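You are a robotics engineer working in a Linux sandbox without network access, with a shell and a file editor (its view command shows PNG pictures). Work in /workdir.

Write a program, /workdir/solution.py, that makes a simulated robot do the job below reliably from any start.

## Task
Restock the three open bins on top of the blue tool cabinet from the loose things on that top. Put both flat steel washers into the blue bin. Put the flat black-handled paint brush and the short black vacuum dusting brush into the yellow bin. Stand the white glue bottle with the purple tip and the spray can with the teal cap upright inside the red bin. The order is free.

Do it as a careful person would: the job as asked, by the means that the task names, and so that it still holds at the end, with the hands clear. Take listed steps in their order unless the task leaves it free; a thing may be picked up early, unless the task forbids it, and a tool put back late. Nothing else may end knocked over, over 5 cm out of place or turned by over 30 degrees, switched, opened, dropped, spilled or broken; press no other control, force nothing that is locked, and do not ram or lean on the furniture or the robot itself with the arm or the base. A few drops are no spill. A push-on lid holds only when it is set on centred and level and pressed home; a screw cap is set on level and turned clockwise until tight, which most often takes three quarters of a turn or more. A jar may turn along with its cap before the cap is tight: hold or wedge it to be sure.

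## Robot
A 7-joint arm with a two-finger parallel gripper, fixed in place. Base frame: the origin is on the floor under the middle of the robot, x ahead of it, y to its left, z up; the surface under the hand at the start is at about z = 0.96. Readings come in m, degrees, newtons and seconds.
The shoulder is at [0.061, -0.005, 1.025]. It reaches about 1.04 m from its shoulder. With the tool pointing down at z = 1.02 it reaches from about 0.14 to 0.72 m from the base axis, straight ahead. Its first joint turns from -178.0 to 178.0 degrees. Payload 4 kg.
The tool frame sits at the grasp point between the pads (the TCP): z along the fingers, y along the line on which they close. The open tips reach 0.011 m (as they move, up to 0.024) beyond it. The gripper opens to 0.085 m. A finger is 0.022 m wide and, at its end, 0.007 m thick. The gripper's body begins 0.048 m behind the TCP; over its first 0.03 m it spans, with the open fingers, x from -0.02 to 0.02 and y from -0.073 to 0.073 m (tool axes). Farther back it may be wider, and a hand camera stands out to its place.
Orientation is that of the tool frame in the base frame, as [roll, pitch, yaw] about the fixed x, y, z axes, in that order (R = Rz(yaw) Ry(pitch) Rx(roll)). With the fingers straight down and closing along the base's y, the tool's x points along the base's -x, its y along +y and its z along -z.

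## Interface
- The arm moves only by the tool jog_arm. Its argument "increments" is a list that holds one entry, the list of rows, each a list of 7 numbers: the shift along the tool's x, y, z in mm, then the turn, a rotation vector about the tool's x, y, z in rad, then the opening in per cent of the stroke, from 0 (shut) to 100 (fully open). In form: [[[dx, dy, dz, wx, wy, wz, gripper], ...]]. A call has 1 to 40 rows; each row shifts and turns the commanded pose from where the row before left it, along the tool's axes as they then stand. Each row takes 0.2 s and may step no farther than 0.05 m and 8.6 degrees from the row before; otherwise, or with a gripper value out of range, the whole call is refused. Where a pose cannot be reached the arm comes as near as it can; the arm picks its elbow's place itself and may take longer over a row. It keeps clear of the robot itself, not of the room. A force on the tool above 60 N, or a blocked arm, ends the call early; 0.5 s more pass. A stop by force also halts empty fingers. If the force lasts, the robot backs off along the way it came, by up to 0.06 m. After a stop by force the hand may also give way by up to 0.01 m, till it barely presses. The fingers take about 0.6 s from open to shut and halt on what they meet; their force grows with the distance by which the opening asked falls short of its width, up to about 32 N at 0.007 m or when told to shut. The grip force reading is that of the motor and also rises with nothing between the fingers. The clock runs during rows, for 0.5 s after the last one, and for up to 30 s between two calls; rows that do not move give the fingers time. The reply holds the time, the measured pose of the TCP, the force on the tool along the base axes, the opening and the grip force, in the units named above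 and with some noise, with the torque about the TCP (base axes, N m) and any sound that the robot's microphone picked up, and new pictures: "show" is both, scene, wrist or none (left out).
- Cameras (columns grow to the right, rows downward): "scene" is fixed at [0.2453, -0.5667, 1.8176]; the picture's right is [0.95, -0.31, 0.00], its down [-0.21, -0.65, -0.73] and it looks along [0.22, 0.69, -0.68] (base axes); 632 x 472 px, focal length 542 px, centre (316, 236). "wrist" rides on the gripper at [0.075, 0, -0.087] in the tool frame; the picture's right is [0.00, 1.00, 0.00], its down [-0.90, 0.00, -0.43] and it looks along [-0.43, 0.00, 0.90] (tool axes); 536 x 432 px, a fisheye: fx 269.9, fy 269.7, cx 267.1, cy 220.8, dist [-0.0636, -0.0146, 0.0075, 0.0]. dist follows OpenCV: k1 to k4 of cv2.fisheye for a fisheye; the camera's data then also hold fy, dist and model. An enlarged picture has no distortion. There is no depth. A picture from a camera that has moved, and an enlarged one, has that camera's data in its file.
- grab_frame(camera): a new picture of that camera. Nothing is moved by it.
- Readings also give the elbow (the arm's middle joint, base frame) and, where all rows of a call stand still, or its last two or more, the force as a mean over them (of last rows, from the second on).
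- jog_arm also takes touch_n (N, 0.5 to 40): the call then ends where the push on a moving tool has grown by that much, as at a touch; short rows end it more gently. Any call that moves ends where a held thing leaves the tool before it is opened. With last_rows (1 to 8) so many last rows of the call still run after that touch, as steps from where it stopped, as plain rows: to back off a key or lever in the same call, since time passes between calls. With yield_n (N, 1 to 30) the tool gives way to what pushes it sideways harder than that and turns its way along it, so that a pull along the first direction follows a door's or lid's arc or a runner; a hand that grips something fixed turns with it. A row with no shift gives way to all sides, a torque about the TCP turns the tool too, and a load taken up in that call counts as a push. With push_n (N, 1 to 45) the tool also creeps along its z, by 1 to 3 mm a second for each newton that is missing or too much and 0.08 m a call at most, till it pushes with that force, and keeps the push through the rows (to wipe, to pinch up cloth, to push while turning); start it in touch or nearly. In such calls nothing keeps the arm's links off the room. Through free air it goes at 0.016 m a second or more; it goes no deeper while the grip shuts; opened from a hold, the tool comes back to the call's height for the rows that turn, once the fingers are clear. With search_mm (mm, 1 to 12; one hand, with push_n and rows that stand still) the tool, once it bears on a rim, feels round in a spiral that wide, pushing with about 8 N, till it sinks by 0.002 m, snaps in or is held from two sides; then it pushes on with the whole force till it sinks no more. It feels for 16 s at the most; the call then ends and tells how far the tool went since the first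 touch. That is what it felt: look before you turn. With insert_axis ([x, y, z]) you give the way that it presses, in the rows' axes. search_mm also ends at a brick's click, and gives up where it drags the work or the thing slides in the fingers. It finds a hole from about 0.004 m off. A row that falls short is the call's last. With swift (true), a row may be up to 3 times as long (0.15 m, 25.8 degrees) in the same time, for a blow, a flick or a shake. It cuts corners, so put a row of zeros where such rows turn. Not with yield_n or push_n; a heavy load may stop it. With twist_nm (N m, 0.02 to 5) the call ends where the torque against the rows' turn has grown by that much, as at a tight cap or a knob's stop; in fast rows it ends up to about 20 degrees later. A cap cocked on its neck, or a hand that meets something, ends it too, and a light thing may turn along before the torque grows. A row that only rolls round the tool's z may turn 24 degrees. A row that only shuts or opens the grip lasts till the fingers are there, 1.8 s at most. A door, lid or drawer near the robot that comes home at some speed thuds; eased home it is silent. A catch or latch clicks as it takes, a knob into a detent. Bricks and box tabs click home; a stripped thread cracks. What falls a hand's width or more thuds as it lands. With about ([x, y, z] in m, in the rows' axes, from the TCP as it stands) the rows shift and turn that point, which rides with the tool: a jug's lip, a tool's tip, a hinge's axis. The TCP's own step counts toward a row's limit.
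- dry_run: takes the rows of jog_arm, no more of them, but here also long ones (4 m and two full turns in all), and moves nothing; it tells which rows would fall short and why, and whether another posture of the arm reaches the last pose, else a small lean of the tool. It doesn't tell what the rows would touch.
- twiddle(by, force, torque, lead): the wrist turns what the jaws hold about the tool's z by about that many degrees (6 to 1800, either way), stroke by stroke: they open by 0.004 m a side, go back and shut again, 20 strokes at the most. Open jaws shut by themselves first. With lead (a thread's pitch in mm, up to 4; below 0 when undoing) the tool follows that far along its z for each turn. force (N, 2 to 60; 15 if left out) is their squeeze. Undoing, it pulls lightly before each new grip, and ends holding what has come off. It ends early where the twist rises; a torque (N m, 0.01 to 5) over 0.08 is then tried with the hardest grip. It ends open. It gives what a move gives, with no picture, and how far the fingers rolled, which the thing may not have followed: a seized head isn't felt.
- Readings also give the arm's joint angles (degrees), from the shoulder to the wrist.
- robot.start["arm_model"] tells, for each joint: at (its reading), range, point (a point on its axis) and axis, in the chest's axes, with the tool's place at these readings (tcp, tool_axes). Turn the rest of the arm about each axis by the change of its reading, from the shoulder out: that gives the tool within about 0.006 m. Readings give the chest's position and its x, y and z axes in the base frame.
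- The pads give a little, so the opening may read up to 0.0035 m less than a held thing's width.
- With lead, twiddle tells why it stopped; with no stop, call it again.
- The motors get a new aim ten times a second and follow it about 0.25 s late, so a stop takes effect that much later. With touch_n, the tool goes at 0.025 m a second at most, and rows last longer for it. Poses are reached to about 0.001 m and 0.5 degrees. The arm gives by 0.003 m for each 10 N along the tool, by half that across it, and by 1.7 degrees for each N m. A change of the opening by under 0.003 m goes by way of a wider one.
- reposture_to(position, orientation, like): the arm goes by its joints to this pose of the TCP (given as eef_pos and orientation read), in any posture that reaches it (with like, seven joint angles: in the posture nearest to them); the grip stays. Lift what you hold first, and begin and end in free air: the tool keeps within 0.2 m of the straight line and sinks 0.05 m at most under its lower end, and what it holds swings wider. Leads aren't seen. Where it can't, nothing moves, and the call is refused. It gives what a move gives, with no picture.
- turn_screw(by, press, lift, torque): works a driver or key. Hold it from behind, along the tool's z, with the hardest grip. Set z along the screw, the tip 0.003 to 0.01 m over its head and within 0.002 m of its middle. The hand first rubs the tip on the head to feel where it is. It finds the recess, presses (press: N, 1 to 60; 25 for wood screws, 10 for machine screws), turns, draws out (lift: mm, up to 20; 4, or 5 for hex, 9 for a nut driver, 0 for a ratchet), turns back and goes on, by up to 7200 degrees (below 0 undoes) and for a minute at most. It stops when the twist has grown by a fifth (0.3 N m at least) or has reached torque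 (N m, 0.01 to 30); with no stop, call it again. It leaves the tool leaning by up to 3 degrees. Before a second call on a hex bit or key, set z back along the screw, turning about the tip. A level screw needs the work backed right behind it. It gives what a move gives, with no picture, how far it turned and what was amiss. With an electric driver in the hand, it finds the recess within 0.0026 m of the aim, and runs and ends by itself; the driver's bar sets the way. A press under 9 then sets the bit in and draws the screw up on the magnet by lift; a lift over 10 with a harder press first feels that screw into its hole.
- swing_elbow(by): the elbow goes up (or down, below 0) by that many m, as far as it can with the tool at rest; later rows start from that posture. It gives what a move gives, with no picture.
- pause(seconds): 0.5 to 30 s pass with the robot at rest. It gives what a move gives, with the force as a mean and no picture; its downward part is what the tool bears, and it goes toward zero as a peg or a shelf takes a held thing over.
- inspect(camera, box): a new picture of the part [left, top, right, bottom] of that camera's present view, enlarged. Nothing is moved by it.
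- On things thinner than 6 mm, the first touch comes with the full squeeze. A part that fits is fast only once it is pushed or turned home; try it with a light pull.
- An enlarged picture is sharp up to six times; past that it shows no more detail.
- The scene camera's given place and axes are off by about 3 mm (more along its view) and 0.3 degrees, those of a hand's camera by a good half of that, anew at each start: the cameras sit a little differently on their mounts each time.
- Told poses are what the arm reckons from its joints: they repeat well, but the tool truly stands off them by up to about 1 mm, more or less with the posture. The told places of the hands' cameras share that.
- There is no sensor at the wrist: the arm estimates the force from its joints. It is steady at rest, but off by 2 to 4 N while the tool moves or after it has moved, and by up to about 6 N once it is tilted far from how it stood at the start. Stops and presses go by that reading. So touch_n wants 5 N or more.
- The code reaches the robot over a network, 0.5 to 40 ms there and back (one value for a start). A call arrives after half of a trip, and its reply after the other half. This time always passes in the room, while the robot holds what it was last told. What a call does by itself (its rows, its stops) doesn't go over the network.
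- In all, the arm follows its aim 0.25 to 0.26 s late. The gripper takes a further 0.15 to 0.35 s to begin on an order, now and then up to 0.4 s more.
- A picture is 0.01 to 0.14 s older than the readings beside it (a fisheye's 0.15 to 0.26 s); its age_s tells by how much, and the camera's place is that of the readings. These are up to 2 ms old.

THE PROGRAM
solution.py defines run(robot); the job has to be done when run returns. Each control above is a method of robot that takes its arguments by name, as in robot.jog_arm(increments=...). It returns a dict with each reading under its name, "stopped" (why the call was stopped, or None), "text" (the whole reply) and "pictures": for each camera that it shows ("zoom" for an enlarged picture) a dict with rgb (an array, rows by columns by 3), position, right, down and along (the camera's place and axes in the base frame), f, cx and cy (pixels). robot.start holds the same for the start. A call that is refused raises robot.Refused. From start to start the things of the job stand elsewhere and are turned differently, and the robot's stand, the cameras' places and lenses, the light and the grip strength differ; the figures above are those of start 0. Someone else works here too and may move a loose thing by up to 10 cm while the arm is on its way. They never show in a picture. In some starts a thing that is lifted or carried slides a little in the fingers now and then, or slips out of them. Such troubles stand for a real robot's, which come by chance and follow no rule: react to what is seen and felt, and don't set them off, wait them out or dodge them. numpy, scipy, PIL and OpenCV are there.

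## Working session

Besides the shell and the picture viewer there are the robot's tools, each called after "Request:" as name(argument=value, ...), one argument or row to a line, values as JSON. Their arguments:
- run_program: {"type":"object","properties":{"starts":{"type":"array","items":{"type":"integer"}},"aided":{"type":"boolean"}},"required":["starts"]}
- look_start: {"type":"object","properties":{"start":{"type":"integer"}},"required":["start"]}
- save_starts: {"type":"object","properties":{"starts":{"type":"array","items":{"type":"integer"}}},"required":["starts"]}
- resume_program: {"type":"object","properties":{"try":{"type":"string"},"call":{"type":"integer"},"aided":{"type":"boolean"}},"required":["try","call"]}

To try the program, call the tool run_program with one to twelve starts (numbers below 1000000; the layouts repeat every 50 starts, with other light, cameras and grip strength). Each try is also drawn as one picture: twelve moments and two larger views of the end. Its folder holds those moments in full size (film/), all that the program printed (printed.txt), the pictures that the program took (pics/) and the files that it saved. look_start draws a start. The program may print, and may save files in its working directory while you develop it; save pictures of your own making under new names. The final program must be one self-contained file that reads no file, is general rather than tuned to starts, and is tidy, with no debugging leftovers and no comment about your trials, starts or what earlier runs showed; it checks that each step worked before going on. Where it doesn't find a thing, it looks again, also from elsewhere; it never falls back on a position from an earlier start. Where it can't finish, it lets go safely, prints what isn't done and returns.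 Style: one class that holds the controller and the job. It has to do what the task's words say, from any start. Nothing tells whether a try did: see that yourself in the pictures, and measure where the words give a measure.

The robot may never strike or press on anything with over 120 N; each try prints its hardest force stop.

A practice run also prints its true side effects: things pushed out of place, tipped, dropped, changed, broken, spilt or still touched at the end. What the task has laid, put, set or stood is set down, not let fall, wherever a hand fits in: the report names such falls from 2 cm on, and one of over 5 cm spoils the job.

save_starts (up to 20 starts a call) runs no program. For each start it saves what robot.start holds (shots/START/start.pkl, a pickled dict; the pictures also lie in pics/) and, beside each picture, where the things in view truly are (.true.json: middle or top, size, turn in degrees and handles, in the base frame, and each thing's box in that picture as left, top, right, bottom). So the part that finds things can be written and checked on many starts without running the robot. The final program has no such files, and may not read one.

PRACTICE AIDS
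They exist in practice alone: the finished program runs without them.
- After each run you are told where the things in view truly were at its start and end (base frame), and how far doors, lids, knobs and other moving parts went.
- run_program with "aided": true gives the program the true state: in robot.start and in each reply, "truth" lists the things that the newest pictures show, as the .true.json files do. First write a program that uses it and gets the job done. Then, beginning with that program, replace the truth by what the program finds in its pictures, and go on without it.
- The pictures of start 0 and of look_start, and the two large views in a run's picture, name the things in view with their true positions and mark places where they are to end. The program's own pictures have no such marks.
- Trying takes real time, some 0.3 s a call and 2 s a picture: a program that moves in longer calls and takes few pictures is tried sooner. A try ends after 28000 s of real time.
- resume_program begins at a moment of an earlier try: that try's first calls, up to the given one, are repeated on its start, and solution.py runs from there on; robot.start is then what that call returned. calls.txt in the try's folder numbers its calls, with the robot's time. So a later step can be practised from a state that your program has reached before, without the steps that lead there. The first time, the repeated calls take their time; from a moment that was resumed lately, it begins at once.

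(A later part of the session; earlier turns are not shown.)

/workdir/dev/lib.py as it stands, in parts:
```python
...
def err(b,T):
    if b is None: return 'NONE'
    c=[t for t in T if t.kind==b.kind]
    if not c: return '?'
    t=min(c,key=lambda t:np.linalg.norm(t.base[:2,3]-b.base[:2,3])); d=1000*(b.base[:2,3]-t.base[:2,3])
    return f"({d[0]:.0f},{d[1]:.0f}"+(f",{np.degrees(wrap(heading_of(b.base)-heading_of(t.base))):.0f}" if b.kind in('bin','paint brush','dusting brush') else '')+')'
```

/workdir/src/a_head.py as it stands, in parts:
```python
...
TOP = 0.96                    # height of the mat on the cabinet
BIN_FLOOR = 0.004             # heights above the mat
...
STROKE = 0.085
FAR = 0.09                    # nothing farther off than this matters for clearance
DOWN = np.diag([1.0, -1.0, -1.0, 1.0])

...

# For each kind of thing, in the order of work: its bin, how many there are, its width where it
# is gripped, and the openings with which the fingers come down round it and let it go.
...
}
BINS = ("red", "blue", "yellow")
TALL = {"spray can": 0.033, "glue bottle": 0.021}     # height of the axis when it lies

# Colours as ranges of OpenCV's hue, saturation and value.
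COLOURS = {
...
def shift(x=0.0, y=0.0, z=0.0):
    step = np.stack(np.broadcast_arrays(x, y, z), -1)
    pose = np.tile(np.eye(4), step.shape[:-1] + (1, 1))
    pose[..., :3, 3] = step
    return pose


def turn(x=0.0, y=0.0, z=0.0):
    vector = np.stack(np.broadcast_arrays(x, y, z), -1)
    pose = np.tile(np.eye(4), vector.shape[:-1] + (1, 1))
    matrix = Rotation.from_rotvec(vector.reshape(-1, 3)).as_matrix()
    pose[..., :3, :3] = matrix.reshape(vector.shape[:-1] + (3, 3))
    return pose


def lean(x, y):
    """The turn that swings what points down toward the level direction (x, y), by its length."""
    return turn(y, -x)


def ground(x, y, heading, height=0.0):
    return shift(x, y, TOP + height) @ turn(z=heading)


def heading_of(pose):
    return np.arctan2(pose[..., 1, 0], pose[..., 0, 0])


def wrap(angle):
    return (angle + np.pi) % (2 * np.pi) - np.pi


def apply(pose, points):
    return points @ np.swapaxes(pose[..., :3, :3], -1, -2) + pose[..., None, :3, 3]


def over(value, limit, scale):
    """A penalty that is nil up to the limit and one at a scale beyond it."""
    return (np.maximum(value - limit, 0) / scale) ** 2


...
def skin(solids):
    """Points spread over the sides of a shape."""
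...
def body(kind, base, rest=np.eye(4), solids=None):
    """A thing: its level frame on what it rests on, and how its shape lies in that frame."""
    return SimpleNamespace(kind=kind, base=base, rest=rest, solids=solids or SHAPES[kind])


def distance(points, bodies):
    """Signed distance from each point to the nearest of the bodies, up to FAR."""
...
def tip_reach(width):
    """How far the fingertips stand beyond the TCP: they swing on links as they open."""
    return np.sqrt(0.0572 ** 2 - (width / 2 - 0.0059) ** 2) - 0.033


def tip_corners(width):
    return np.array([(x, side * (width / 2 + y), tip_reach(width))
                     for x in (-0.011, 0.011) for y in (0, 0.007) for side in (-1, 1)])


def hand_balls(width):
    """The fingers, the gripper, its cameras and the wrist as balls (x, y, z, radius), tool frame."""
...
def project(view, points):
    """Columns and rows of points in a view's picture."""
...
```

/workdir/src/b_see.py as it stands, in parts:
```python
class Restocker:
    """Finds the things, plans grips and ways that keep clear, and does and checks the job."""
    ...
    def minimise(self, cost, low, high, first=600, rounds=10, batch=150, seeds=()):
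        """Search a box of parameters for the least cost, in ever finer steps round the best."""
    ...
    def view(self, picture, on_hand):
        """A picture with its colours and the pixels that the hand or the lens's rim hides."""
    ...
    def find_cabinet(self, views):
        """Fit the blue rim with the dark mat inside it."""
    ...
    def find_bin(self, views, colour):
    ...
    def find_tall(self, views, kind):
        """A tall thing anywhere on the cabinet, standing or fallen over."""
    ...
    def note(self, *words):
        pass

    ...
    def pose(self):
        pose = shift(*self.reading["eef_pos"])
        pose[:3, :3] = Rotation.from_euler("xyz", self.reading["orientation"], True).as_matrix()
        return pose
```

```bash
cd /workdir/src; cat > c_look.py <<'E'
    def glance(self, camera="wrist"):
        return self.view(self.robot.grab_frame(camera=camera)["pictures"][camera], camera == "wrist")

    def close_up(self, point, radius):
        """An enlarged picture of what is round a point, by the hand's camera."""
        lens = self.robot.start["pictures"]["wrist"]
        point = apply(tool_pose(self.robot.start) @ np.linalg.inv(self.pose), point[None])[0]
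        column, row = project(lens, point)
        half = lens["f"] * np.arctan(radius / np.linalg.norm(point - lens["position"]))
        box = np.clip([column - half, row - half, column + half, row + half],
                      0, lens["rgb"].shape[1::-1] * 2)
        reply = self.robot.inspect(camera="wrist", box=[int(side) for side in box])
        return self.view(reply["pictures"]["zoom"], True)

    def look_from(self, point, height=0.37):
        """Bring the hand's camera straight over a point, leaning the tool out as reach demands."""
        azimuth = np.arctan2(*(point[:2] - self.shoulder[:2])[::-1])
        poses = (ground(*point[:2], azimuth, height) @ turn(y=-np.linspace(0.44, 1.0, 15))
                 @ DOWN @ shift(*-CAMERA))
        self.travel(poses[self.strain(poses).argmin()], STROKE)

    def survey(self, offset):
        """Look over the whole top and into the bins, and note where everything is."""
        wide, close = [], []
        side = np.sign(self.pose[1, 3] - self.cabinet.base[1, 3])
        for y in side * np.array([0.22, 0.11, 0, -0.11, -0.22]):
            point = apply(self.cabinet.base, np.array([[-0.1 + offset, y, 0]]))[0]
            self.look_from(point)
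            wide.append(self.glance())
            close.append(self.close_up(point + (0.03, 0, 0), 0.19))
        wide.append(self.glance("scene"))
        self.find_all(wide, close)

    def find_all(self, wide, close):
        pass

    def look_round(self):
        return False

    def look_again(self, thing):
        return 0

    def look_into(self, colour):
        pass

E
cat > d_plan.py <<'E'
    # ---------------------------------------------------------------- planning

    def obstacles(self, without=None):
        """What the hand keeps well clear of, and the low things that it may come close to."""
        things = [thing for thing in self.loose + self.stowed + sum(self.contents.values(), [])
                  if thing is not without]
        high = [thing for thing in things if thing.kind in TALL] + list(self.bins.values())
        return (high + [self.cabinet] if self.cabinet else high,
                [thing for thing in things if thing.kind not in TALL])

    def strain(self, poses):
        """A penalty for tool poses near the end of the arm's reach or of a joint, elbow up."""
        upper, fore, hand = self.links
        x, z = poses[..., :3, 0], poses[..., :3, 2]
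        wrist = poses[..., :3, 3] - hand * z - self.shoulder
        span, level = np.linalg.norm(wrist, axis=-1), np.linalg.norm(wrist[..., :2], axis=-1)
        rise = np.arctan2(wrist[..., 2], level) + np.arccos(
            np.clip((upper ** 2 + span ** 2 - fore ** 2) / (2 * upper * span), -1, 1))
        elbow = wrist * (upper * np.cos(rise) / level)[..., None]
        elbow[..., 2] = upper * np.sin(rise)
        forearm = wrist - elbow
        forearm /= np.linalg.norm(forearm, axis=-1, keepdims=True)
        bend = np.arccos(np.clip((forearm * z).sum(-1), -1, 1))
        hinge = np.cross(forearm, z)
        roll = np.arctan2((x * hinge).sum(-1), (x * np.cross(z, hinge)).sum(-1))
        return (over(span, upper + fore - 0.022, 0.005) + over(-span, -0.33, 0.015)
                + over(bend, 1.9, 0.05) + over(-bend, -0.3, 0.08) + over(abs(roll), 2.45, 0.12)
                + over(-elbow[..., 2], -0.21, 0.02))

    @staticmethod
    def room(poses, opening, bodies, load=None):
        """The clearance of the hand, with a load (points in the tool frame), at each pose."""
        balls = hand_balls(opening)
        middles = apply(poses, balls[:, :3])
        above_mat = middles[..., 2] - TOP + FAR * (balls[:, 2] > -0.015)
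        room = (np.minimum(distance(middles, bodies), above_mat) - balls[:, 3]).min(-1)
        return room if load is None else np.minimum(room, distance(apply(poses, load), bodies).min(-1))

    @staticmethod
    def crowding(room, wanted):
        return over(-room, -wanted, wanted / 2) + over(-room, -wanted / 4, 0.001)

    @staticmethod
    def grips(kind, spin, pitch, roll, at):
        """Tool poses that grip a thing, in its ground frame. With a pitch the camera goes up."""
        width = JOB[kind].width
        if "brush" in kind:
            spin = np.pi * np.round(spin / np.pi)
        height, depth = {"spray can": (0.147 - 0.011 * pitch ** 2, 0.0115),
                         "glue bottle": (0.1415, 0.013),
                         "dusting brush": (0.018, 0.012)}.get(kind, (0, 0))
        low_corner = 0 if depth else 0.009 * np.clip(pitch / 0.3, -1, 1)
        grips = (shift(at, 0, height) @ turn(z=spin) @ turn(y=-pitch) @ turn(x=roll) @ DOWN
                 @ shift(low_corner, 0, depth - tip_reach(width)))
        lowest = apply(grips, tip_corners(width))[..., 2].min(-1)
        return shift(z=np.maximum((0.003 if depth else 0) - lowest, 0)) @ grips

    def pick_cost(self, thing, grips):
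        """The cost of coming down to each grip and of lifting the thing."""
        high, low = self.obstacles(without=thing)
        opening, poses = JOB[thing.kind].come, (thing.base @ grips)[:, None]
        way = poses @ shift(z=-HOVER * np.array([0, 0.4, 1]))
        lifted = shift(z=np.array([0.03, 0.15])) @ poses
        way = np.concatenate([way, lifted[:, :1]], 1)
        return (self.crowding(self.room(way, opening, high).min(1), 0.016)
                + 0.5 * self.crowding(self.room(poses[:, 0], opening, low) + 0.002, 0.008)
                + self.strain(way).max(1) + self.strain(lifted[:, 1]))

    def placings(self, thing, grips, choices):
        """For grips and choices within PLACING: poses over the bin, poses in it, and their cost."""
        x, y, yaw, lean_x, lean_y, gap, gate_x, gate_y, gate_lean = choices.T
        job, is_tall = JOB[thing.kind], thing.kind in TALL
        target = self.bins[job.bin].base
        if is_tall:
            lean_x = lean_y = gap = gate_lean = 0 * x
        held = np.linalg.inv(grips)
        load = apply(held @ thing.rest, skin(thing.solids))
        spot = lean(lean_x, lean_y) @ turn(z=yaw - heading_of(grips)) @ grips
        spot[:, :3, 3] = apply(target, np.column_stack([x, y, 0 * x])) - 0.015 * spot[:, :3, 2]
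        lowest = np.minimum(apply(spot, load)[..., 2].min(-1),
                            apply(spot, tip_corners(job.width))[..., 2].min(-1))
        spot = shift(z=TOP + BIN_FLOOR + gap - lowest) @ spot
        outward = target[:2, 3] / np.linalg.norm(target[:2, 3])
        gate = lean(*np.outer(outward, gate_lean)) @ spot
        gate[:, :3, 3] = spot[:, :3, 3] + np.column_stack([gate_x, gate_y, 0 * x + 0.145])
        way = np.concatenate([spot[:, None], between(shift(z=NEAR) @ spot, gate, 5)], 1)
        high, low = self.obstacles(without=thing)
        lies = spot @ held
        cost = (self.crowding(self.room(way, job.go, high, load[:, None]).min(1),
                              0.022 if is_tall else 0.012)
                + 0.3 * self.crowding(self.room(spot, job.go, low, load) + 0.004, 0.01)
                + self.strain(way).max(1)
                + over(lies[:, 2, 3], TOP + BIN_FLOOR, 0.012) + (1 - lies[:, 2, 2]) * 5
                + (gate_x ** 2 + gate_y ** 2) * 30 + gate_lean ** 2 + 0.1 * yaw ** 2)
        others = [other.base[:2, 3] for other in self.stowed if JOB[other.kind].bin == job.bin]
        if is_tall:
            cost += (yaw - heading_of(thing.base @ grips)) ** 2
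            if not others:
                far_end = np.sign(target[:2, 0] @ outward)
                depth = far_end * (np.linalg.inv(target) @ lies)[:, 0, 3]
                cost += over(-depth, -0.045, 0.01)
        elif thing.kind == "washer" and others:
            cost += over(-np.linalg.norm(lies[:, :2, 3] - others[0], axis=1), -0.04, 0.02)
        return gate, spot, cost

    def plan_grip(self, thing):
        """The grip that suits both the thing's place and its bin best, and its cost."""
        def cost(tries):
            grips = self.grips(thing.kind, *tries[:, :4].T)
            pitch, roll, at = tries[:, 1:4].T
            return (self.pick_cost(thing, grips) + self.placings(thing, grips, tries[:, 4:])[2]
                    + (pitch / job.pitch) ** 2 + (roll / 0.5) ** 2 + (at / 0.05) ** 2)

        job = JOB[thing.kind]
        spin = -heading_of(thing.base)
        low = np.r_[spin - np.pi, -0.9, -job.roll, job.span, PLACING[0]]
        high = np.r_[spin + np.pi, 0.9, job.roll, 0, PLACING[1]]
        axis = wrap(2 * heading_of(self.bins[job.bin].base)) / 2
        seeds = [(spin, pitch, 0, job.span / 3, x, 0, axis, 0, 0, 0, 0, 0, 0.15)
                 for pitch in (0, 0.3, 0.6) for x in (-0.045, 0, 0.045)]
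        best, cost = self.minimise(cost, low, high, 1200, 22, 170, seeds)
        self.note("plan", thing.kind, best.round(3).tolist(), round(cost, 2))
        return self.grips(thing.kind, *best[:4]), best[4:], cost

    def plan_way(self, goal, opening):
        """Waypoints (place, lean and yaw) on which the hand and its load get to the goal freely."""
        def ways(tries):
            points = np.tile(ends[[0, 0, 1, 1]], (len(tries), 1, 1))
            detour = tries.reshape(-1, 2, 4)
            points[:, 1:3, :3] += detour[..., :3]
            points[:, 1:3, 3:5] += detour[..., 3:] * outward
            return points

        def trouble(tries, steps=7):
            points = ways(tries)
            share = (np.arange(steps)[:, None] + 1) / steps
            poses = to_pose(points[:, :-1, None] + share * np.diff(points, axis=1)[:, :, None])
            poses = poses.reshape(len(tries), -1, 4, 4)
            gone = np.linalg.norm(poses[..., None, :3, 3] - ends[:, :3], axis=-1)
            wanted = np.minimum((at_ends + 0.1 * np.maximum(gone - 0.04, 0)).min(-1), 0.025)
            cost = over(wanted - self.room(poses, opening, high, load), 0.001, 0.004)
            cost += np.maximum(self.strain(poses) - strained * (gone[..., 0] < 0.1), 0)
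            if load is not None:
                height = apply(poses, load)[..., 2].min(-1) - TOP
                aside = np.linalg.norm(poses[..., None, :2, 3] - ends[:, :2], axis=-1).min(-1)
                cost += over(np.minimum(2 * aside, 0.06), height, 0.015)
                if self.held.kind in TALL:
                    cost += over(1 - (poses @ self.held.base)[..., 2, 2], 0.002, 0.02)
            return cost.max(1)

        def cost(tries):
            steps = np.diff(ways(tries), axis=1)[..., :5] * (1, 1, 1, 0.2, 0.2)
            return trouble(tries) + np.linalg.norm(steps, axis=-1).sum(1)

        high = self.obstacles()[0]
        load = apply(self.held.base @ self.held.rest, skin(self.held.solids)) if self.held else None
        ends = np.array([self.here(), to_vector(goal)])
        at_ends = self.room(to_pose(ends), opening, high, load)
        strained = self.strain(self.pose)
        outward = ends[:, :2] / np.linalg.norm(ends[:, :2], axis=1, keepdims=True)
        seeds = np.array([np.column_stack([np.zeros((2, 2)), np.maximum(level - ends[:, 2], 0),
                                           [leaning] * 2]).ravel()
                          for level in (TOP, *np.arange(1.1, 1.34, 0.03)) for leaning in (0, 0.2)])
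        best = seeds[cost(seeds).argmin()]
        if trouble(best[None], 25)[0] > 0.05:
            best, _ = self.minimise(cost, (-0.15, -0.15, 0, -0.3) * 2, (0.1, 0.15, 0.25, 0.6) * 2,
                                    150, 12, 60, seeds)
        self.note("way", best.round(3).tolist(), trouble(best[None], 25)[0].round(2))
        if trouble(best[None], 25)[0] > 6:
            raise RuntimeError("there is no free way for the hand")
        return ways(best[None])[0, 1:]

E
cat > e_move.py <<'E'
    # ---------------------------------------------------------------- moving

    def here(self):
        """The tool's place, lean and yaw, the yaw counted as the last joint is wound."""
        vector = to_vector(self.pose)
        wound = np.radians(self.reading["joint angles"][6]) + np.arctan2(vector[1], vector[0])
        vector[5] = wound + wrap(vector[5] - wound)
        return vector

    def jog(self, rows, **options):
        rows = [[*map(float, row), 100 * self.opening / STROKE] for row in rows]
        self.reading = self.robot.jog_arm(increments=[rows], **options)
        if self.held and self.reading["gripper_width"] < 0.4 * JOB[self.held.kind].width:
            kind, self.held = self.held.kind, None
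            raise RuntimeError(f"the {kind} slipped out of the fingers")

    def follow(self, waypoints, pace, **options):
        """Go through waypoints by steps of the pace; tell whether the last one was reached."""
        points = [self.here()]
        for waypoint in waypoints:
            way = waypoint - points[-1]
            swing = np.hypot(np.linalg.norm(way[3:5]), way[5]) / min(0.11, 4 * pace)
            count = int(np.ceil(max(np.linalg.norm(way[:3]) / pace, swing)))
            points += [*np.linspace(points[-1], waypoint, count + 1)[1:]]
        poses = to_pose(np.array(points + points[-1:] * 2))
        steps = np.linalg.inv(poses[:-1]) @ poses[1:]
        rows = np.hstack([1000 * steps[:, :3, 3], Rotation.from_matrix(steps[:, :3, :3]).as_rotvec()])
        for first in range(0, len(rows), 40):
            self.jog(rows[first:first + 40], **options)
            miss = np.linalg.inv(poses[min(first + 40, len(rows))]) @ self.pose
            if (self.reading["stopped"] or np.linalg.norm(miss[:3, 3]) > 0.005
                    or Rotation.from_matrix(miss[:3, :3]).magnitude() > 0.04):
                return False
        return True

    def slide(self, *poses, pace=0.015, **options):
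        """Go along short straight lines that are known to be free."""
        waypoints = to_vector(np.array(poses))
        waypoints[:, 5] = self.here()[5] + wrap(waypoints[:, 5] - self.here()[5])
        return self.follow(waypoints, pace, **options)

    def travel(self, goal, opening=0.0):
        """Go to a pose by a free way, with the fingers at this opening."""
        for _ in range(3):
            waypoints = self.plan_way(goal, max(opening, self.reading["gripper_width"]))
            self.opening = opening
            if self.follow(waypoints, 0.022 if self.held else 0.04):
                return
            if self.reading["stopped"]:
                break
            self.reading = self.robot.swing_elbow(by=0.3)
        raise RuntimeError("the arm did not get where it was sent")

    def set_fingers(self, opening):
        self.opening = opening
        self.jog(np.zeros((3, 6)))

E
cat > f_job.py <<'E'
    # ---------------------------------------------------------------- the job

    def approach(self, thing):
        """Bring the open fingers over a thing that is seen to be still there; give the plan."""
        for _ in range(4):
            self.look_from(thing.base[:3, 3])
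            self.look_round()
            self.look_again(thing)
            grip, choice, cost = self.plan_grip(thing)
            if cost > 25:
                raise RuntimeError(f"the hand has no room at the {thing.kind}")
            self.travel(thing.base @ grip @ shift(z=-HOVER), JOB[thing.kind].come)
            if not self.look_round() and self.look_again(thing) < 0.008:
                return grip, choice
        raise RuntimeError(f"the {thing.kind} does not stay in one place")

    def pick(self, thing, grip):
        job, goal = JOB[thing.kind], thing.base @ grip
        hover = goal @ shift(z=-HOVER)
        on_mat = thing.kind in ("washer", "paint brush")
        arrived = self.slide(hover, shift(z=0.005 * on_mat) @ goal, pace=0.005, touch_n=7)
        if arrived and on_mat:
            self.slide(shift(z=-0.003) @ goal, pace=0.001, touch_n=5)
        if arrived:
            self.set_fingers(0.0)
        if not arrived or abs(self.reading["gripper_width"] - job.width) > 0.007:
            self.set_fingers(job.come)
            self.slide(hover)
            raise RuntimeError(f"the grip on the {thing.kind} failed")
        self.loose = [other for other in self.loose if other is not thing]
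        self.held = body(thing.kind, np.linalg.inv(grip), thing.rest)
        self.slide(shift(z=0.03) @ goal, pace=0.008)

    def place(self, thing, grip, choice):
        def placings(tries):
            return self.placings(thing, np.tile(grip, (len(tries), 1, 1)), tries)

        job = JOB[thing.kind]
        for _ in range(4):
            choice, cost = self.minimise(lambda tries: placings(tries)[2], *PLACING, 300, 12, 100,
                                         [choice])
            (gate,), (spot,), _ = placings(choice[None])
            self.note("placing", choice.round(3).tolist(), cost)
            self.travel(gate)
            if self.look_round():
                continue
            near = shift(z=NEAR) @ spot
            if not self.slide(near, pace=0.005, touch_n=7):
                self.slide(gate)
                continue
            self.slide(shift(z=-0.002) @ spot, pace=0.002, touch_n=5)
            thing.base, self.held = self.pose @ self.held.base, None
            self.set_fingers(job.go)
            self.slide(near, gate)
            self.stowed.append(thing)
            return
        raise RuntimeError(f"the {thing.kind} does not go into the {job.bin} bin")

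    def run(self):
        self.travel(ground(0.48, 0, 0, 0.34) @ turn(y=-0.44) @ DOWN, STROKE)
        self.cabinet = self.find_cabinet([self.glance(), self.glance("scene")])
        self.survey(0)
        self.look_into("yellow")
        for kind in JOB:
            for thing in [thing for thing in self.loose if thing.kind == kind]:
                try:
                    grip, choice = self.approach(thing)
                    self.pick(thing, grip)
                    self.place(thing, grip, choice)
                    self.look_into(JOB[kind].bin)
                except RuntimeError as trouble:
                    print(trouble)
                    self.note("TROUBLE", trouble)


def run(robot):
    Restocker(robot).run()
E
python3 - <<'E'
s=open('a_head.py').read()
a=s.index('# For each kind of thing'); b=s.index('BINS = (')
s=s[:a]+'''# For each kind of thing, in the order of work: its bin, how many there are, its width where it is
# gripped, the openings with which the fingers come and go, the pitch and the roll of the tool that
# it bears, and how far back from its middle it may be gripped.
JOB = {kind: SimpleNamespace(**dict(zip("bin count width come go pitch roll span".split(), values)))
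       for kind, *values in (
           ("spray can", "red", 1, 0.066, 0.085, 0.082, 1.0, 0, 0),
           ("glue bottle", "red", 1, 0.0285, 0.060, 0.052, 1.0, 0, 0),
           ("paint brush", "yellow", 1, 0.016, 0.040, 0.025, 0.7, 0, -0.075),
           ("dusting brush", "yellow", 1, 0.029, 0.052, 0.038, 1.0, 0.4, -0.04),
           ("washer", "blue", 2, 0.024, 0.038, 0.030, 0.2, 0, 0))}
'''+s[b:]
s=s.replace('''DOWN = np.diag''','''HOVER = 0.06                  # the last look at a thing is taken this far before the grip
NEAR = 0.025                  # the last stretch of setting down goes straight down
CAMERA = np.array([0.075, 0, -0.087])
DOWN = np.diag''')
s=s.replace('''# Colours as''','''# The choices in setting down, lowest and highest: x and y in the bin, the tool's yaw, its added lean
# in x and y, the gap left below, and the shift in x and y and the outward lean above the bin.
PLACING = np.array([(-0.09, -0.05, -2.6, -0.6, -0.6, 0, -0.12, -0.08, 0),
                    (0.09, 0.05, 2.6, 0.6, 0.6, 0.016, 0.04, 0.08, 0.5)])

# Colours as''')
s=s.replace('''def apply(pose''','''def tool_pose(reading):
    pose = shift(*reading["eef_pos"])
    pose[:3, :3] = Rotation.from_euler("xyz", reading["orientation"], degrees=True).as_matrix()
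    return pose


def to_pose(vector):
    x, y, z, lean_x, lean_y, yaw = np.moveaxis(vector, -1, 0)
    return shift(x, y, z) @ lean(lean_x, lean_y) @ turn(z=yaw) @ DOWN


def to_vector(pose):
    """A tool pose as its place, its lean in x and y, and its yaw, which is least facing outward."""
    (x, y, z), finger = np.moveaxis(pose[..., :3, 3], -1, 0), np.moveaxis(pose[..., :3, 2], -1, 0)
    leaning = finger[:2] / np.sinc(np.arccos(np.clip(-finger[2], -1, 1)) / np.pi)
    azimuth = np.arctan2(y, x)
    return np.stack([x, y, z, *leaning, azimuth + wrap(heading_of(lean(*-leaning) @ pose) - azimuth)], -1)


def between(start, end, count):
    """Poses on the straight ways from each start to its end."""
    start, end = to_vector(start), to_vector(end)
    end[..., 5] = start[..., 5] + wrap(end[..., 5] - start[..., 5])
    return to_pose(np.linspace(start, end, count, axis=-2))


def apply(pose''')
open('a_head.py','w').write(s)
s=open('b_see.py').read()
a=s.index('        pose = shift(*self.reading')
s=s[:a]+'        return tool_pose(self.reading)\n\n'
open('b_see.py','w').write(s)
E
cd ../dev; cat > mklay.py <<'E'
from lib import *
LAY={}
for s in range(50):
    d,T=start(s); R=Restocker(types.SimpleNamespace(start=d))
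    V=[R.view(d['pictures']['scene'],False),R.view(d['pictures']['wrist'],True)]
    D=[t for t in T if t.kind=='dusting brush'][0]
    cab=body('cabinet',ground(*(D.base[:2,3]+(0.111,-0.2365)),0))
    f=R.find_cabinet(V); R.cabinet=cab; out=[err(f,[cab])]
    bins={}
    tb=sorted([t for t in T if t.kind=='bin'],key=lambda t:-t.base[1,3])
    for i,c in enumerate(BINS[::-1]):
        b=R.find_bin(V,c); bins[c]=tb[i] if i<len(tb) else b; out.append(err(b,T) if i<len(tb) else (b and (b.base[:2,3].round(3).tolist(),round(np.degrees(heading_of(b.base))))))
    for k in TALL: out.append(err(R.find_tall(V,k),T))
    print(s,*out)
    LAY[s]=(cab,bins,[t for t in T if t.kind!='bin'])
pickle.dump(LAY,open('lay.pkl','wb'))
E
python3 mklay.py
```

```text
0 (-4,-0) (1,36,-1) (1,-0,-1) (1,3,0) (-0,1) (1,-0)
1 (-3,-6) (-0,-5,-1) (-4,-1,0) (-4,-3,-2) (1,-2) (1,-1)
2 (-1,1) (-0,-3,-1) (-1,-4,1) ([0.651, -0.141], -4) (-2,-0) (-2,5)
3 (-8,2) (2,3,1) (-3,-1,-1) (2,2,0) (-1,-2) (-0,-0)
4 (-0,-0) (1,-2,0) (-3,-10,-4) (-3,2,176) (-1,-1) (2,-2)
5 (2,0) (3,-0,0) (-0,-0,-1) ([0.645, -0.181], -11) (0,-5) (2,-0)
6 (-1,-4) (2,-1,-0) (3,-4,-1) (-1,-2,-1) (-2,-2) (3,-1)
7 (-5,-7) (-4,-4,178) (-3,-2,-1) ([0.65, -0.154], -178) (-5,2) (-5,2)
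8 (1,-2) (24,60,-38) (6,37,2) ([0.758, -0.194], -180) (1,-2) (2,-1)
9 (-0,-3) (16,37,179) (-4,2,1) (-6,0,-0) (-2,0) (-4,0)
10 (-0,-4) (2,2,1) (1,1,0) (4,0,-0) (1,1) (1,2)
11 (-1,0) (2,2,-0) (-0,-2,-0) (-1,2,180) (1,-0) (2,2)
12 (1,-1) (1,2,-1) (-2,2,0) (-1,2,-1) (-0,6) (1,5)
13 (2,-9) (31,37,-175) (2,-2,-180) (-1,-1,-179) (2,-2) (3,-2)
14 (13,-4) (21,-3,0) (20,-1,0) (6,-4,-1) (1,-2) (1,-3)
15 (-1,-10) (1,3,177) (-1,53,177) (0,-10,-1) (-2,-1) (-4,-2)
16 (-1,-2) (19,70,-27) (23,21,-10) (-1,-2,-1) (1,1) (0,-1)
17 (-2,-0) NONE (-1,4,1) (-2,4,-0) (-1,6) (-2,2)
18 (-7,-5) (-3,0,-2) (-5,-1,-4) (-5,1,180) (0,3) (-1,3)
19 (2,1) (0,2,5) (1,2,1) (5,4,-2) (-0,3) (1,2)
20 (-5,2) (3,3,-2) (-2,-1,-2) (-5,-4,-1) (-3,2) (-1,1)
21 (-2,-1) (0,4,-178) (80,-9,1) (-3,5,1) (-0,-6) (-1,11)
22 (-3,-5) (-4,-2,1) (-3,-2,-1) (1,-1,-2) (-6,2) (-3,1)
23 (-3,-7) (-1,-1,3) (-4,-6,-0) (-0,2,0) (-6,-2) (-2,-1)
24 (-6,-4) (-2,-2,1) (-4,-2,0) (-4,-3,-2) (-1,-2) (-1,-2)
25 (-3,-11) (1,-4,-0) (-1,-3,-0) ([0.726, -0.2], 15) (3,-1) (2,-1)
26 (-3,-5) (1,6,6) (-3,2,-0) ([0.657, -0.138], 0) (-0,2) (-1,2)
27 (-4,-5) (16,21,-174) (-2,2,-178) (-5,2,0) (-7,-4) (-0,-0)
28 (-1,2) (1,6,178) (3,12,10) (-5,0,2) (-2,0) (-5,-0)
29 (-2,0) (-0,2,-1) (4,1,2) (-4,-0,-1) (-1,0) (4,-1)
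30 (-6,-3) (-2,-3,-1) (-4,2,4) (-6,-0,179) (-1,3) (-3,-1)
31 (-1,1) (2,2,-1) (33,-30,-86) (27,-2,-6) (1,-0) (2,1)
32 (1,-0) (1,26,0) (0,1,1) (-2,1,-179) (-1,-1) (-1,-0)
33 (-5,-8) (2,-2,0) (1,-8,-2) (-2,-2,-1) (-1,-5) (0,-4)
34 (-1,-8) (7,31,-174) (-13,43,91) (1,-2,1) (-1,-4) (1,-3)
35 (2,4) (18,50,144) (11,24,-165) (-1,6,2) (-2,-1) (1,-0)
36 (-3,-0) (-2,1,1) (-4,2,1) ([0.755, -0.189], 0) (-2,3) (-3,4)
37 (-4,-1) (3,-2,-1) (-0,-1,-0) (-1,-3,-0) (2,-3) (1,-4)
38 (1,-8) (21,23,-10) (-2,-2,0) (1,-3,-1) (-1,-4) (-1,-3)
39 (-7,-1) (-4,1,0) (-4,2,-0) ([0.737, -0.231], 30) (-2,6) (-1,3)
40 (-7,-4) (-2,-0,0) (-4,-4,-3) ([0.605, -0.196], -15) (-0,-0) (-1,-0)
41 (-0,-0) (-1,-0,-180) (-2,-0,1) ([0.756, -0.234], -2) (-0,2) (-2,1)
42 (-2,2) (2,3,-1) (-0,1,1) (-2,3,-0) (-0,0) (-0,1)
43 (-11,-1) (-2,-2,2) (-4,-2,-0) (-4,-2,-1) (-3,-0) (-2,-2)
44 (0,-4) (6,7,3) (3,1,-0) (-2,-1,-1) (-0,1) (-0,-0)
45 (-0,-3) (1,-0,-0) (-1,-3,1) (1,0,-4) (-1,3) (-2,3)
46 (-2,-4) NONE (1,1,0) (3,1,-1) (1,1) (1,-1)
47 (-2,-4) (4,-1,0) (1,-7,-1) (2,-4,-1) (3,-7) (1,-5)
48 (0,-4) (-2,-4,178) (1,1,-179) (6,-19,-166) (2,1) (2,1)
49 (-3,-0) (23,47,-176) (-0,3,1) (-6,1,-2) (-2,1) (-2,2)
```

```bash
cd /workdir/dev; cat > tplan.py <<'E'
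import os; os.environ['OMP_NUM_THREADS']=os.environ['OPENBLAS_NUM_THREADS']='1'
from lib import *
LAY=pickle.load(open('lay.pkl','rb'))
def one(s):
    d,T=start(s); R=Restocker(types.SimpleNamespace(start=d))
    cab,bins,things=LAY[s]
    R.cabinet=body('cabinet',cab.base); R.bins={c:body('bin',b.base) for c,b in bins.items()}; R.loose=[body(t.kind,t.base,t.rest) for t in things]
    R.contents['yellow']=[body('other',R.bins['yellow'].base@shift(-0.002,-0.042,0.004),solids=[(0,0,0.006,0.095,0.0075,0.006,0)])]
    t0=time.time(); out=[]
    for kind in JOB:
        for th in [t for t in R.loose if t.kind==kind]:
            N=[]; R.note=lambda *a:N.append(a)
            grip,ch,c=R.plan_grip(th)
            gate,spot,pc=R.placings(th,grip[None],ch[None]); hi,lo=R.obstacles(th)
            r1=R.room(th.base@grip,JOB[kind].come,hi); r2=R.room(np.concatenate([spot,between(shift(z=NEAR)@spot[0],gate[0],20)]),JOB[kind].go,hi,apply(np.linalg.inv(grip)@th.rest,skin(th.solids))).min()
            R.loose=[t for t in R.loose if t is not th]; th.base=spot[0]@np.linalg.inv(grip); R.stowed.append(th)
            out.append(f"{kind[0]} c{c:.1f} p{np.degrees(N[-1][2][1]):.0f} r{r1*1000:.0f}/{r2*1000:.0f}"+('' if kind in TALL else f" t{np.degrees(np.arccos(min(1,th.base[2,2]))):.0f} h{(th.base[2,3]-0.964)*1000:.0f}"))
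            th.base=ground(*th.base[:2,3],heading_of(th.base),0.004)
    return f"{s} {time.time()-t0:.0f}s "+' | '.join(out)
if __name__=='__main__':
    from multiprocessing import Pool
    for r in Pool(2).imap(one,[int(a) for a in sys.argv[1:]] or range(50)): print(r,flush=True)
E
timeout 570 python3 tplan.py
```

```text
0 15s s c0.1 p21 r40/22 | g c0.0 p11 r40/22 | p c2.1 p18 r14/4 t0 h0 | d c1.2 p10 r40/12 t14 h8 | w c1.7 p6 r7/12 t6 h2 | w c0.2 p0 r34/10 t3 h1
1 16s s c0.5 p37 r31/24 | g c0.3 p28 r40/20 | p c1.7 p17 r14/6 t4 h2 | d c1.2 p13 r40/12 t11 h8 | w c0.3 p1 r16/12 t4 h3 | w c0.2 p0 r24/12 t12 h2
2 16s s c0.2 p27 r32/28 | g c0.1 p14 r40/21 | p c2.2 p17 r14/4 t0 h0 | d c1.0 p-4 r32/12 t4 h7 | w c0.3 p0 r33/11 t1 h2 | w c0.2 p1 r30/11 t9 h4
3 16s s c0.3 p33 r40/23 | g c0.2 p23 r40/22 | p c2.2 p19 r14/4 t1 h1 | d c1.3 p23 r39/11 t11 h10 | w c0.6 p2 r27/12 t8 h5 | w c0.4 p3 r13/10 t5 h1
4 15s s c0.4 p33 r40/26 | g c0.2 p26 r40/22 | p c2.2 p19 r15/4 t0 h0 | d c1.1 p13 r39/13 t13 h8 | w c2.1 p3 r7/13 t0 h8 | w c3.6 p12 r4/12 t3 h1
5 15s s c0.2 p27 r40/23 | g c0.1 p14 r40/21 | p c2.2 p19 r15/4 t0 h0 | d c1.1 p13 r39/13 t13 h8 | w c0.2 p0 r22/10 t3 h1 | w c0.5 p-5 r14/12 t5 h3
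6 16s s c0.4 p36 r40/23 | g c0.2 p24 r40/21 | p c2.2 p18 r14/4 t0 h0 | d c1.1 p9 r30/13 t6 h9 | w c0.2 p1 r34/11 t5 h2 | w c0.6 p4 r13/11 t8 h2
7 16s s c0.2 p25 r37/23 | g c0.1 p16 r40/22 | p c1.9 p14 r32/4 t0 h0 | d c2.3 p19 r39/11 t17 h13 | w c0.2 p1 r27/10 t2 h1 | w c0.2 p3 r28/11 t6 h3
8 16s s c0.5 p38 r30/22 | g c0.3 p31 r40/22 | p c2.0 p15 r38/4 t1 h1 | d c1.2 p14 r40/12 t14 h8 | w c2.6 p7 r4/12 t4 h1 | w c1.2 p-8 r13/12 t9 h6
9 16s s c0.2 p27 r40/22 | g c0.1 p17 r40/21 | p c1.7 p1 r25/4 t0 h2 | d c1.1 p8 r34/13 t8 h8 | w c0.2 p1 r27/11 t7 h2 | w c0.2 p2 r14/10 t1 h1
10 13s s c0.3 p30 r40/22 | g c0.1 p18 r40/21 | p c2.2 p18 r14/4 t0 h0 | d c1.1 p12 r40/12 t6 h9 | w c1.4 p5 r8/12 t5 h1 | w c0.2 p-0 r33/12 t3 h1
11 13s s c0.2 p25 r40/22 | g c0.1 p16 r40/22 | p c2.2 p18 r14/4 t0 h0 | d c1.1 p14 r40/12 t12 h6 | w c0.3 p3 r15/10 t0 h0 | w c0.4 p-1 r39/12 t3 h4
12 12s s c0.3 p32 r40/23 | g c0.1 p21 r40/21 | p c2.4 p3 r15/8 t23 h11 | d c1.2 p8 r28/12 t6 h9 | w c0.2 p1 r19/10 t8 h3 | w c0.2 p2 r18/10 t1 h1
13 12s s c0.3 p27 r40/22 | g c0.1 p20 r40/22 | p c1.5 p1 r38/5 t1 h1 | d c0.9 p2 r40/9 t5 h6 | w c4.4 p19 r6/12 t4 h3 | w c0.3 p0 r26/12 t2 h1
14 12s s c0.3 p28 r40/23 | g c0.1 p17 r40/21 | p c12.4 p-22 r5/-2 t15 h28 | d c0.3 p1 r32/10 t2 h-2 | w c0.2 p2 r36/11 t7 h1 | w c0.2 p0 r39/10 t3 h1
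15 12s s c0.5 p35 r16/22 | g c0.3 p28 r40/20 | p c3.6 p31 r7/3 t0 h1 | d c1.4 p23 r39/12 t13 h8 | w c0.3 p2 r17/12 t12 h3 | w c4.3 p21 r9/12 t5 h3
16 13s s c0.2 p21 r40/22 | g c0.1 p13 r40/22 | p c2.3 p8 r18/4 t2 h2 | d c1.0 p-5 r33/12 t4 h8 | w c0.3 p1 r21/12 t1 h2 | w c0.2 p1 r17/10 t2 h0
17 14s s c0.2 p26 r40/25 | g c0.1 p17 r40/22 | p c65.5 p27 r-4/6 t6 h10 | d c1.1 p16 r40/12 t10 h8 | w c0.2 p1 r33/10 t3 h1 | w c0.4 p0 r16/12 t2 h3
18 11s s c0.3 p28 r40/27 | g c0.1 p17 r40/22 | p c2.3 p11 r14/4 t2 h1 | d c0.9 p8 r32/12 t10 h7 | w c0.2 p1 r39/10 t3 h1 | w c0.2 p0 r26/10 t3 h1
19 15s s c0.2 p24 r30/22 | g c0.1 p14 r40/21 | p c2.2 p17 r14/4 t0 h0 | d c1.0 p-4 r32/12 t4 h7 | w c21.5 p3 r-0/12 t8 h10 | w c0.3 p-0 r21/12 t0 h3
20 11s s c0.3 p31 r40/23 | g c0.1 p22 r40/22 | p c2.2 p18 r14/4 t0 h0 | d c1.1 p12 r40/12 t6 h9 | w c0.2 p1 r22/10 t7 h2 | w c0.3 p2 r16/12 t10 h4
21 12s s c0.4 p32 r40/22 | g c0.2 p23 r40/21 | p c165.6 p29 r-8/4 t5 h2 | d c2.3 p27 r33/5 t8 h8 | w c0.3 p0 r31/12 t2 h2 | w c1.4 p11 r13/12 t7 h3
22 14s s c0.2 p25 r26/22 | g c0.1 p16 r40/22 | p c3.0 p28 r14/4 t0 h0 | d c1.9 p26 r34/7 t8 h7 | w c5.9 p12 r3/12 t1 h9 | w c0.3 p-0 r16/9 t0 h0
23 12s s c0.5 p36 r22/22 | g c0.3 p30 r40/22 | p c2.4 p11 r23/3 t3 h3 | d c1.0 p16 r40/12 t7 h8 | w c0.3 p1 r39/11 t7 h4 | w c0.3 p2 r18/12 t13 h3
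24 15s s c0.3 p30 r40/24 | g c0.1 p19 r40/21 | p c2.2 p18 r14/4 t0 h0 | d c1.1 p9 r30/13 t6 h9 | w c0.3 p0 r16/9 t0 h1 | w c0.7 p4 r11/10 t1 h1
25 17s s c0.4 p36 r33/28 | g c0.2 p26 r40/21 | p c1.7 p17 r14/6 t4 h2 | d c1.2 p14 r40/12 t11 h8 | w c0.5 p1 r39/12 t2 h4 | w c1.5 p6 r8/10 t5 h2
26 16s s c0.2 p27 r40/26 | g c0.1 p14 r40/21 | p c2.2 p18 r14/4 t0 h0 | d c0.7 p15 r40/12 t5 h7 | w c0.2 p2 r15/12 t9 h2 | w c0.2 p2 r39/12 t8 h3
27 16s s c0.6 p39 r32/19 | g c0.4 p37 r40/22 | p c79.3 p-5 r-4/-1 t25 h21 | d c0.5 p19 r40/12 t8 h3 | w c0.6 p1 r39/12 t10 h6 | w c1.1 p6 r10/10 t5 h1
28 17s s c0.2 p27 r40/24 | g c0.1 p17 r39/22 | p c2.2 p18 r14/4 t0 h0 | d c1.3 p27 r38/12 t9 h7 | w c0.2 p3 r16/11 t6 h2 | w c0.3 p1 r18/12 t1 h1
29 17s s c0.4 p33 r40/23 | g c0.2 p23 r40/22 | p c1.9 p3 r10/6 t0 h1 | d c1.0 p5 r32/12 t7 h8 | w c0.3 p0 r20/12 t1 h2 | w c1.4 p6 r8/11 t4 h1
30 17s s c0.4 p32 r40/22 | g c0.2 p25 r40/22 | p c1.9 p2 r10/6 t0 h0 | d c1.0 p3 r32/13 t8 h8 | w c0.4 p1 r24/12 t0 h3 | w c0.2 p1 r25/11 t8 h2
31 17s s c0.3 p30 r40/22 | g c0.1 p21 r40/22 | p c1.7 p19 r36/9 t4 h10 | d c1.2 p13 r40/13 t12 h9 | w c0.4 p3 r39/11 t15 h3 | w c0.3 p2 r36/12 t13 h3
32 15s s c0.2 p26 r19/22 | g c0.1 p17 r40/22 | p c2.2 p18 r37/3 t0 h1 | d c1.0 p15 r37/13 t5 h4 | w c0.5 p3 r25/11 t12 h5 | w c3.2 p8 r5/13 t4 h9
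33 14s s c0.3 p30 r40/28 | g c0.1 p20 r40/21 | p c1.7 p16 r17/8 t4 h9 | d c1.7 p9 r39/11 t16 h10 | w c0.4 p3 r13/12 t7 h1 | w c0.3 p0 r16/10 t2 h1
34 16s s c0.4 p35 r31/21 | g c0.3 p33 r40/22 | p c1.7 p17 r14/6 t4 h2 | d c1.2 p14 r40/12 t11 h9 | w c0.4 p-0 r39/12 t3 h3 | w c0.2 p1 r23/11 t8 h2
35 15s s c0.5 p39 r40/22 | g c0.3 p31 r40/20 | p c2.9 p32 r14/4 t0 h0 | d c1.1 p12 r40/12 t6 h9 | w c0.1 p1 r39/11 t7 h2 | w c0.2 p2 r15/12 t10 h3
36 17s s c0.5 p38 r40/22 | g c0.3 p29 r40/21 | p c2.5 p2 r15/8 t23 h11 | d c1.0 p9 r30/12 t9 h8 | w c1.9 p7 r7/12 t13 h4 | w c0.7 p4 r10/11 t6 h2
37 16s s c0.4 p32 r40/22 | g c0.2 p23 r40/21 | p c2.7 p25 r14/3 t0 h0 | d c1.1 p7 r31/13 t6 h9 | w c0.3 p-0 r22/12 t1 h1 | w c0.2 p0 r31/12 t2 h3
38 16s s c0.3 p29 r16/23 | g c0.1 p17 r40/22 | p c2.0 p6 r15/3 t0 h1 | d c1.1 p12 r40/12 t6 h9 | w c0.6 p4 r11/11 t5 h1 | w c0.3 p2 r36/10 t4 h2
39 17s s c0.5 p38 r40/27 | g c0.3 p29 r40/19 | p c2.2 p19 r15/4 t0 h0 | d c1.1 p13 r39/13 t13 h8 | w c0.2 p1 r17/12 t1 h1 | w c0.3 p2 r39/11 t8 h4
40 17s s c0.2 p22 r40/29 | g c0.0 p12 r40/22 | p c2.1 p18 r14/4 t0 h0 | d c1.6 p4 r35/7 t8 h7 | w c0.2 p1 r21/10 t4 h1 | w c0.3 p0 r32/12 t0 h2
41 17s s c0.5 p37 r19/22 | g c0.3 p30 r40/20 | p c3.0 p5 r39/5 t18 h13 | d c3.0 p-20 r26/2 t16 h12 | w c39.8 p37 r-1/10 t4 h5 | w c0.3 p3 r15/10 t2 h0
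42 16s s c0.6 p41 r38/24 | g c0.3 p31 r40/21 | p c2.2 p19 r15/4 t0 h0 | d c0.9 p18 r40/12 t8 h4 | w c0.5 p4 r13/11 t6 h3 | w c0.3 p1 r28/12 t13 h3
43 16s s c0.3 p27 r40/24 | g c0.1 p17 r40/20 | p c1.8 p11 r15/4 t0 h0 | d c1.1 p10 r31/12 t7 h9 | w c1.3 p7 r12/11 t6 h1 | w c0.2 p0 r30/10 t3 h1
44 14s s c0.6 p41 r40/24 | g c0.3 p30 r40/20 | p c2.2 p19 r15/4 t0 h0 | d c0.9 p18 r40/12 t8 h4 | w c0.6 p2 r17/12 t3 h5 | w c0.2 p1 r18/12 t12 h2
45 15s s c0.5 p36 r40/25 | g c0.3 p29 r40/22 | p c2.2 p18 r14/4 t0 h0 | d c1.2 p11 r39/12 t6 h8 | w c0.3 p0 r21/10 t3 h1 | w c22.5 p-2 r0/12 t4 h7
46 17s s c0.5 p39 r33/24 | g c0.3 p28 r40/20 | p c2.7 p15 r18/2 t8 h6 | d c1.1 p15 r40/12 t7 h8 | w c1.8 p5 r7/10 t4 h2 | w c1.2 p7 r10/11 t11 h3
47 17s s c0.4 p31 r40/21 | g c0.2 p25 r40/22 | p c10.9 p14 r2/3 t6 h20 | d c1.2 p13 r40/12 t8 h8 | w c0.4 p-1 r39/12 t8 h4 | w c0.2 p1 r16/12 t12 h2
48 17s s c0.3 p29 r40/22 | g c0.1 p20 r40/22 | p c2.2 p10 r13/4 t1 h3 | d c1.0 p12 r39/11 t4 h8 | w c0.3 p1 r35/12 t12 h4 | w c2.7 p4 r5/11 t7 h4
49 15s s c0.4 p33 r40/27 | g c0.2 p23 r40/21 | p c2.2 p19 r15/4 t0 h0 | d c1.1 p13 r39/13 t13 h8 | w c0.3 p0 r22/10 t3 h1 | w c0.2 p0 r19/10 t4 h1
```

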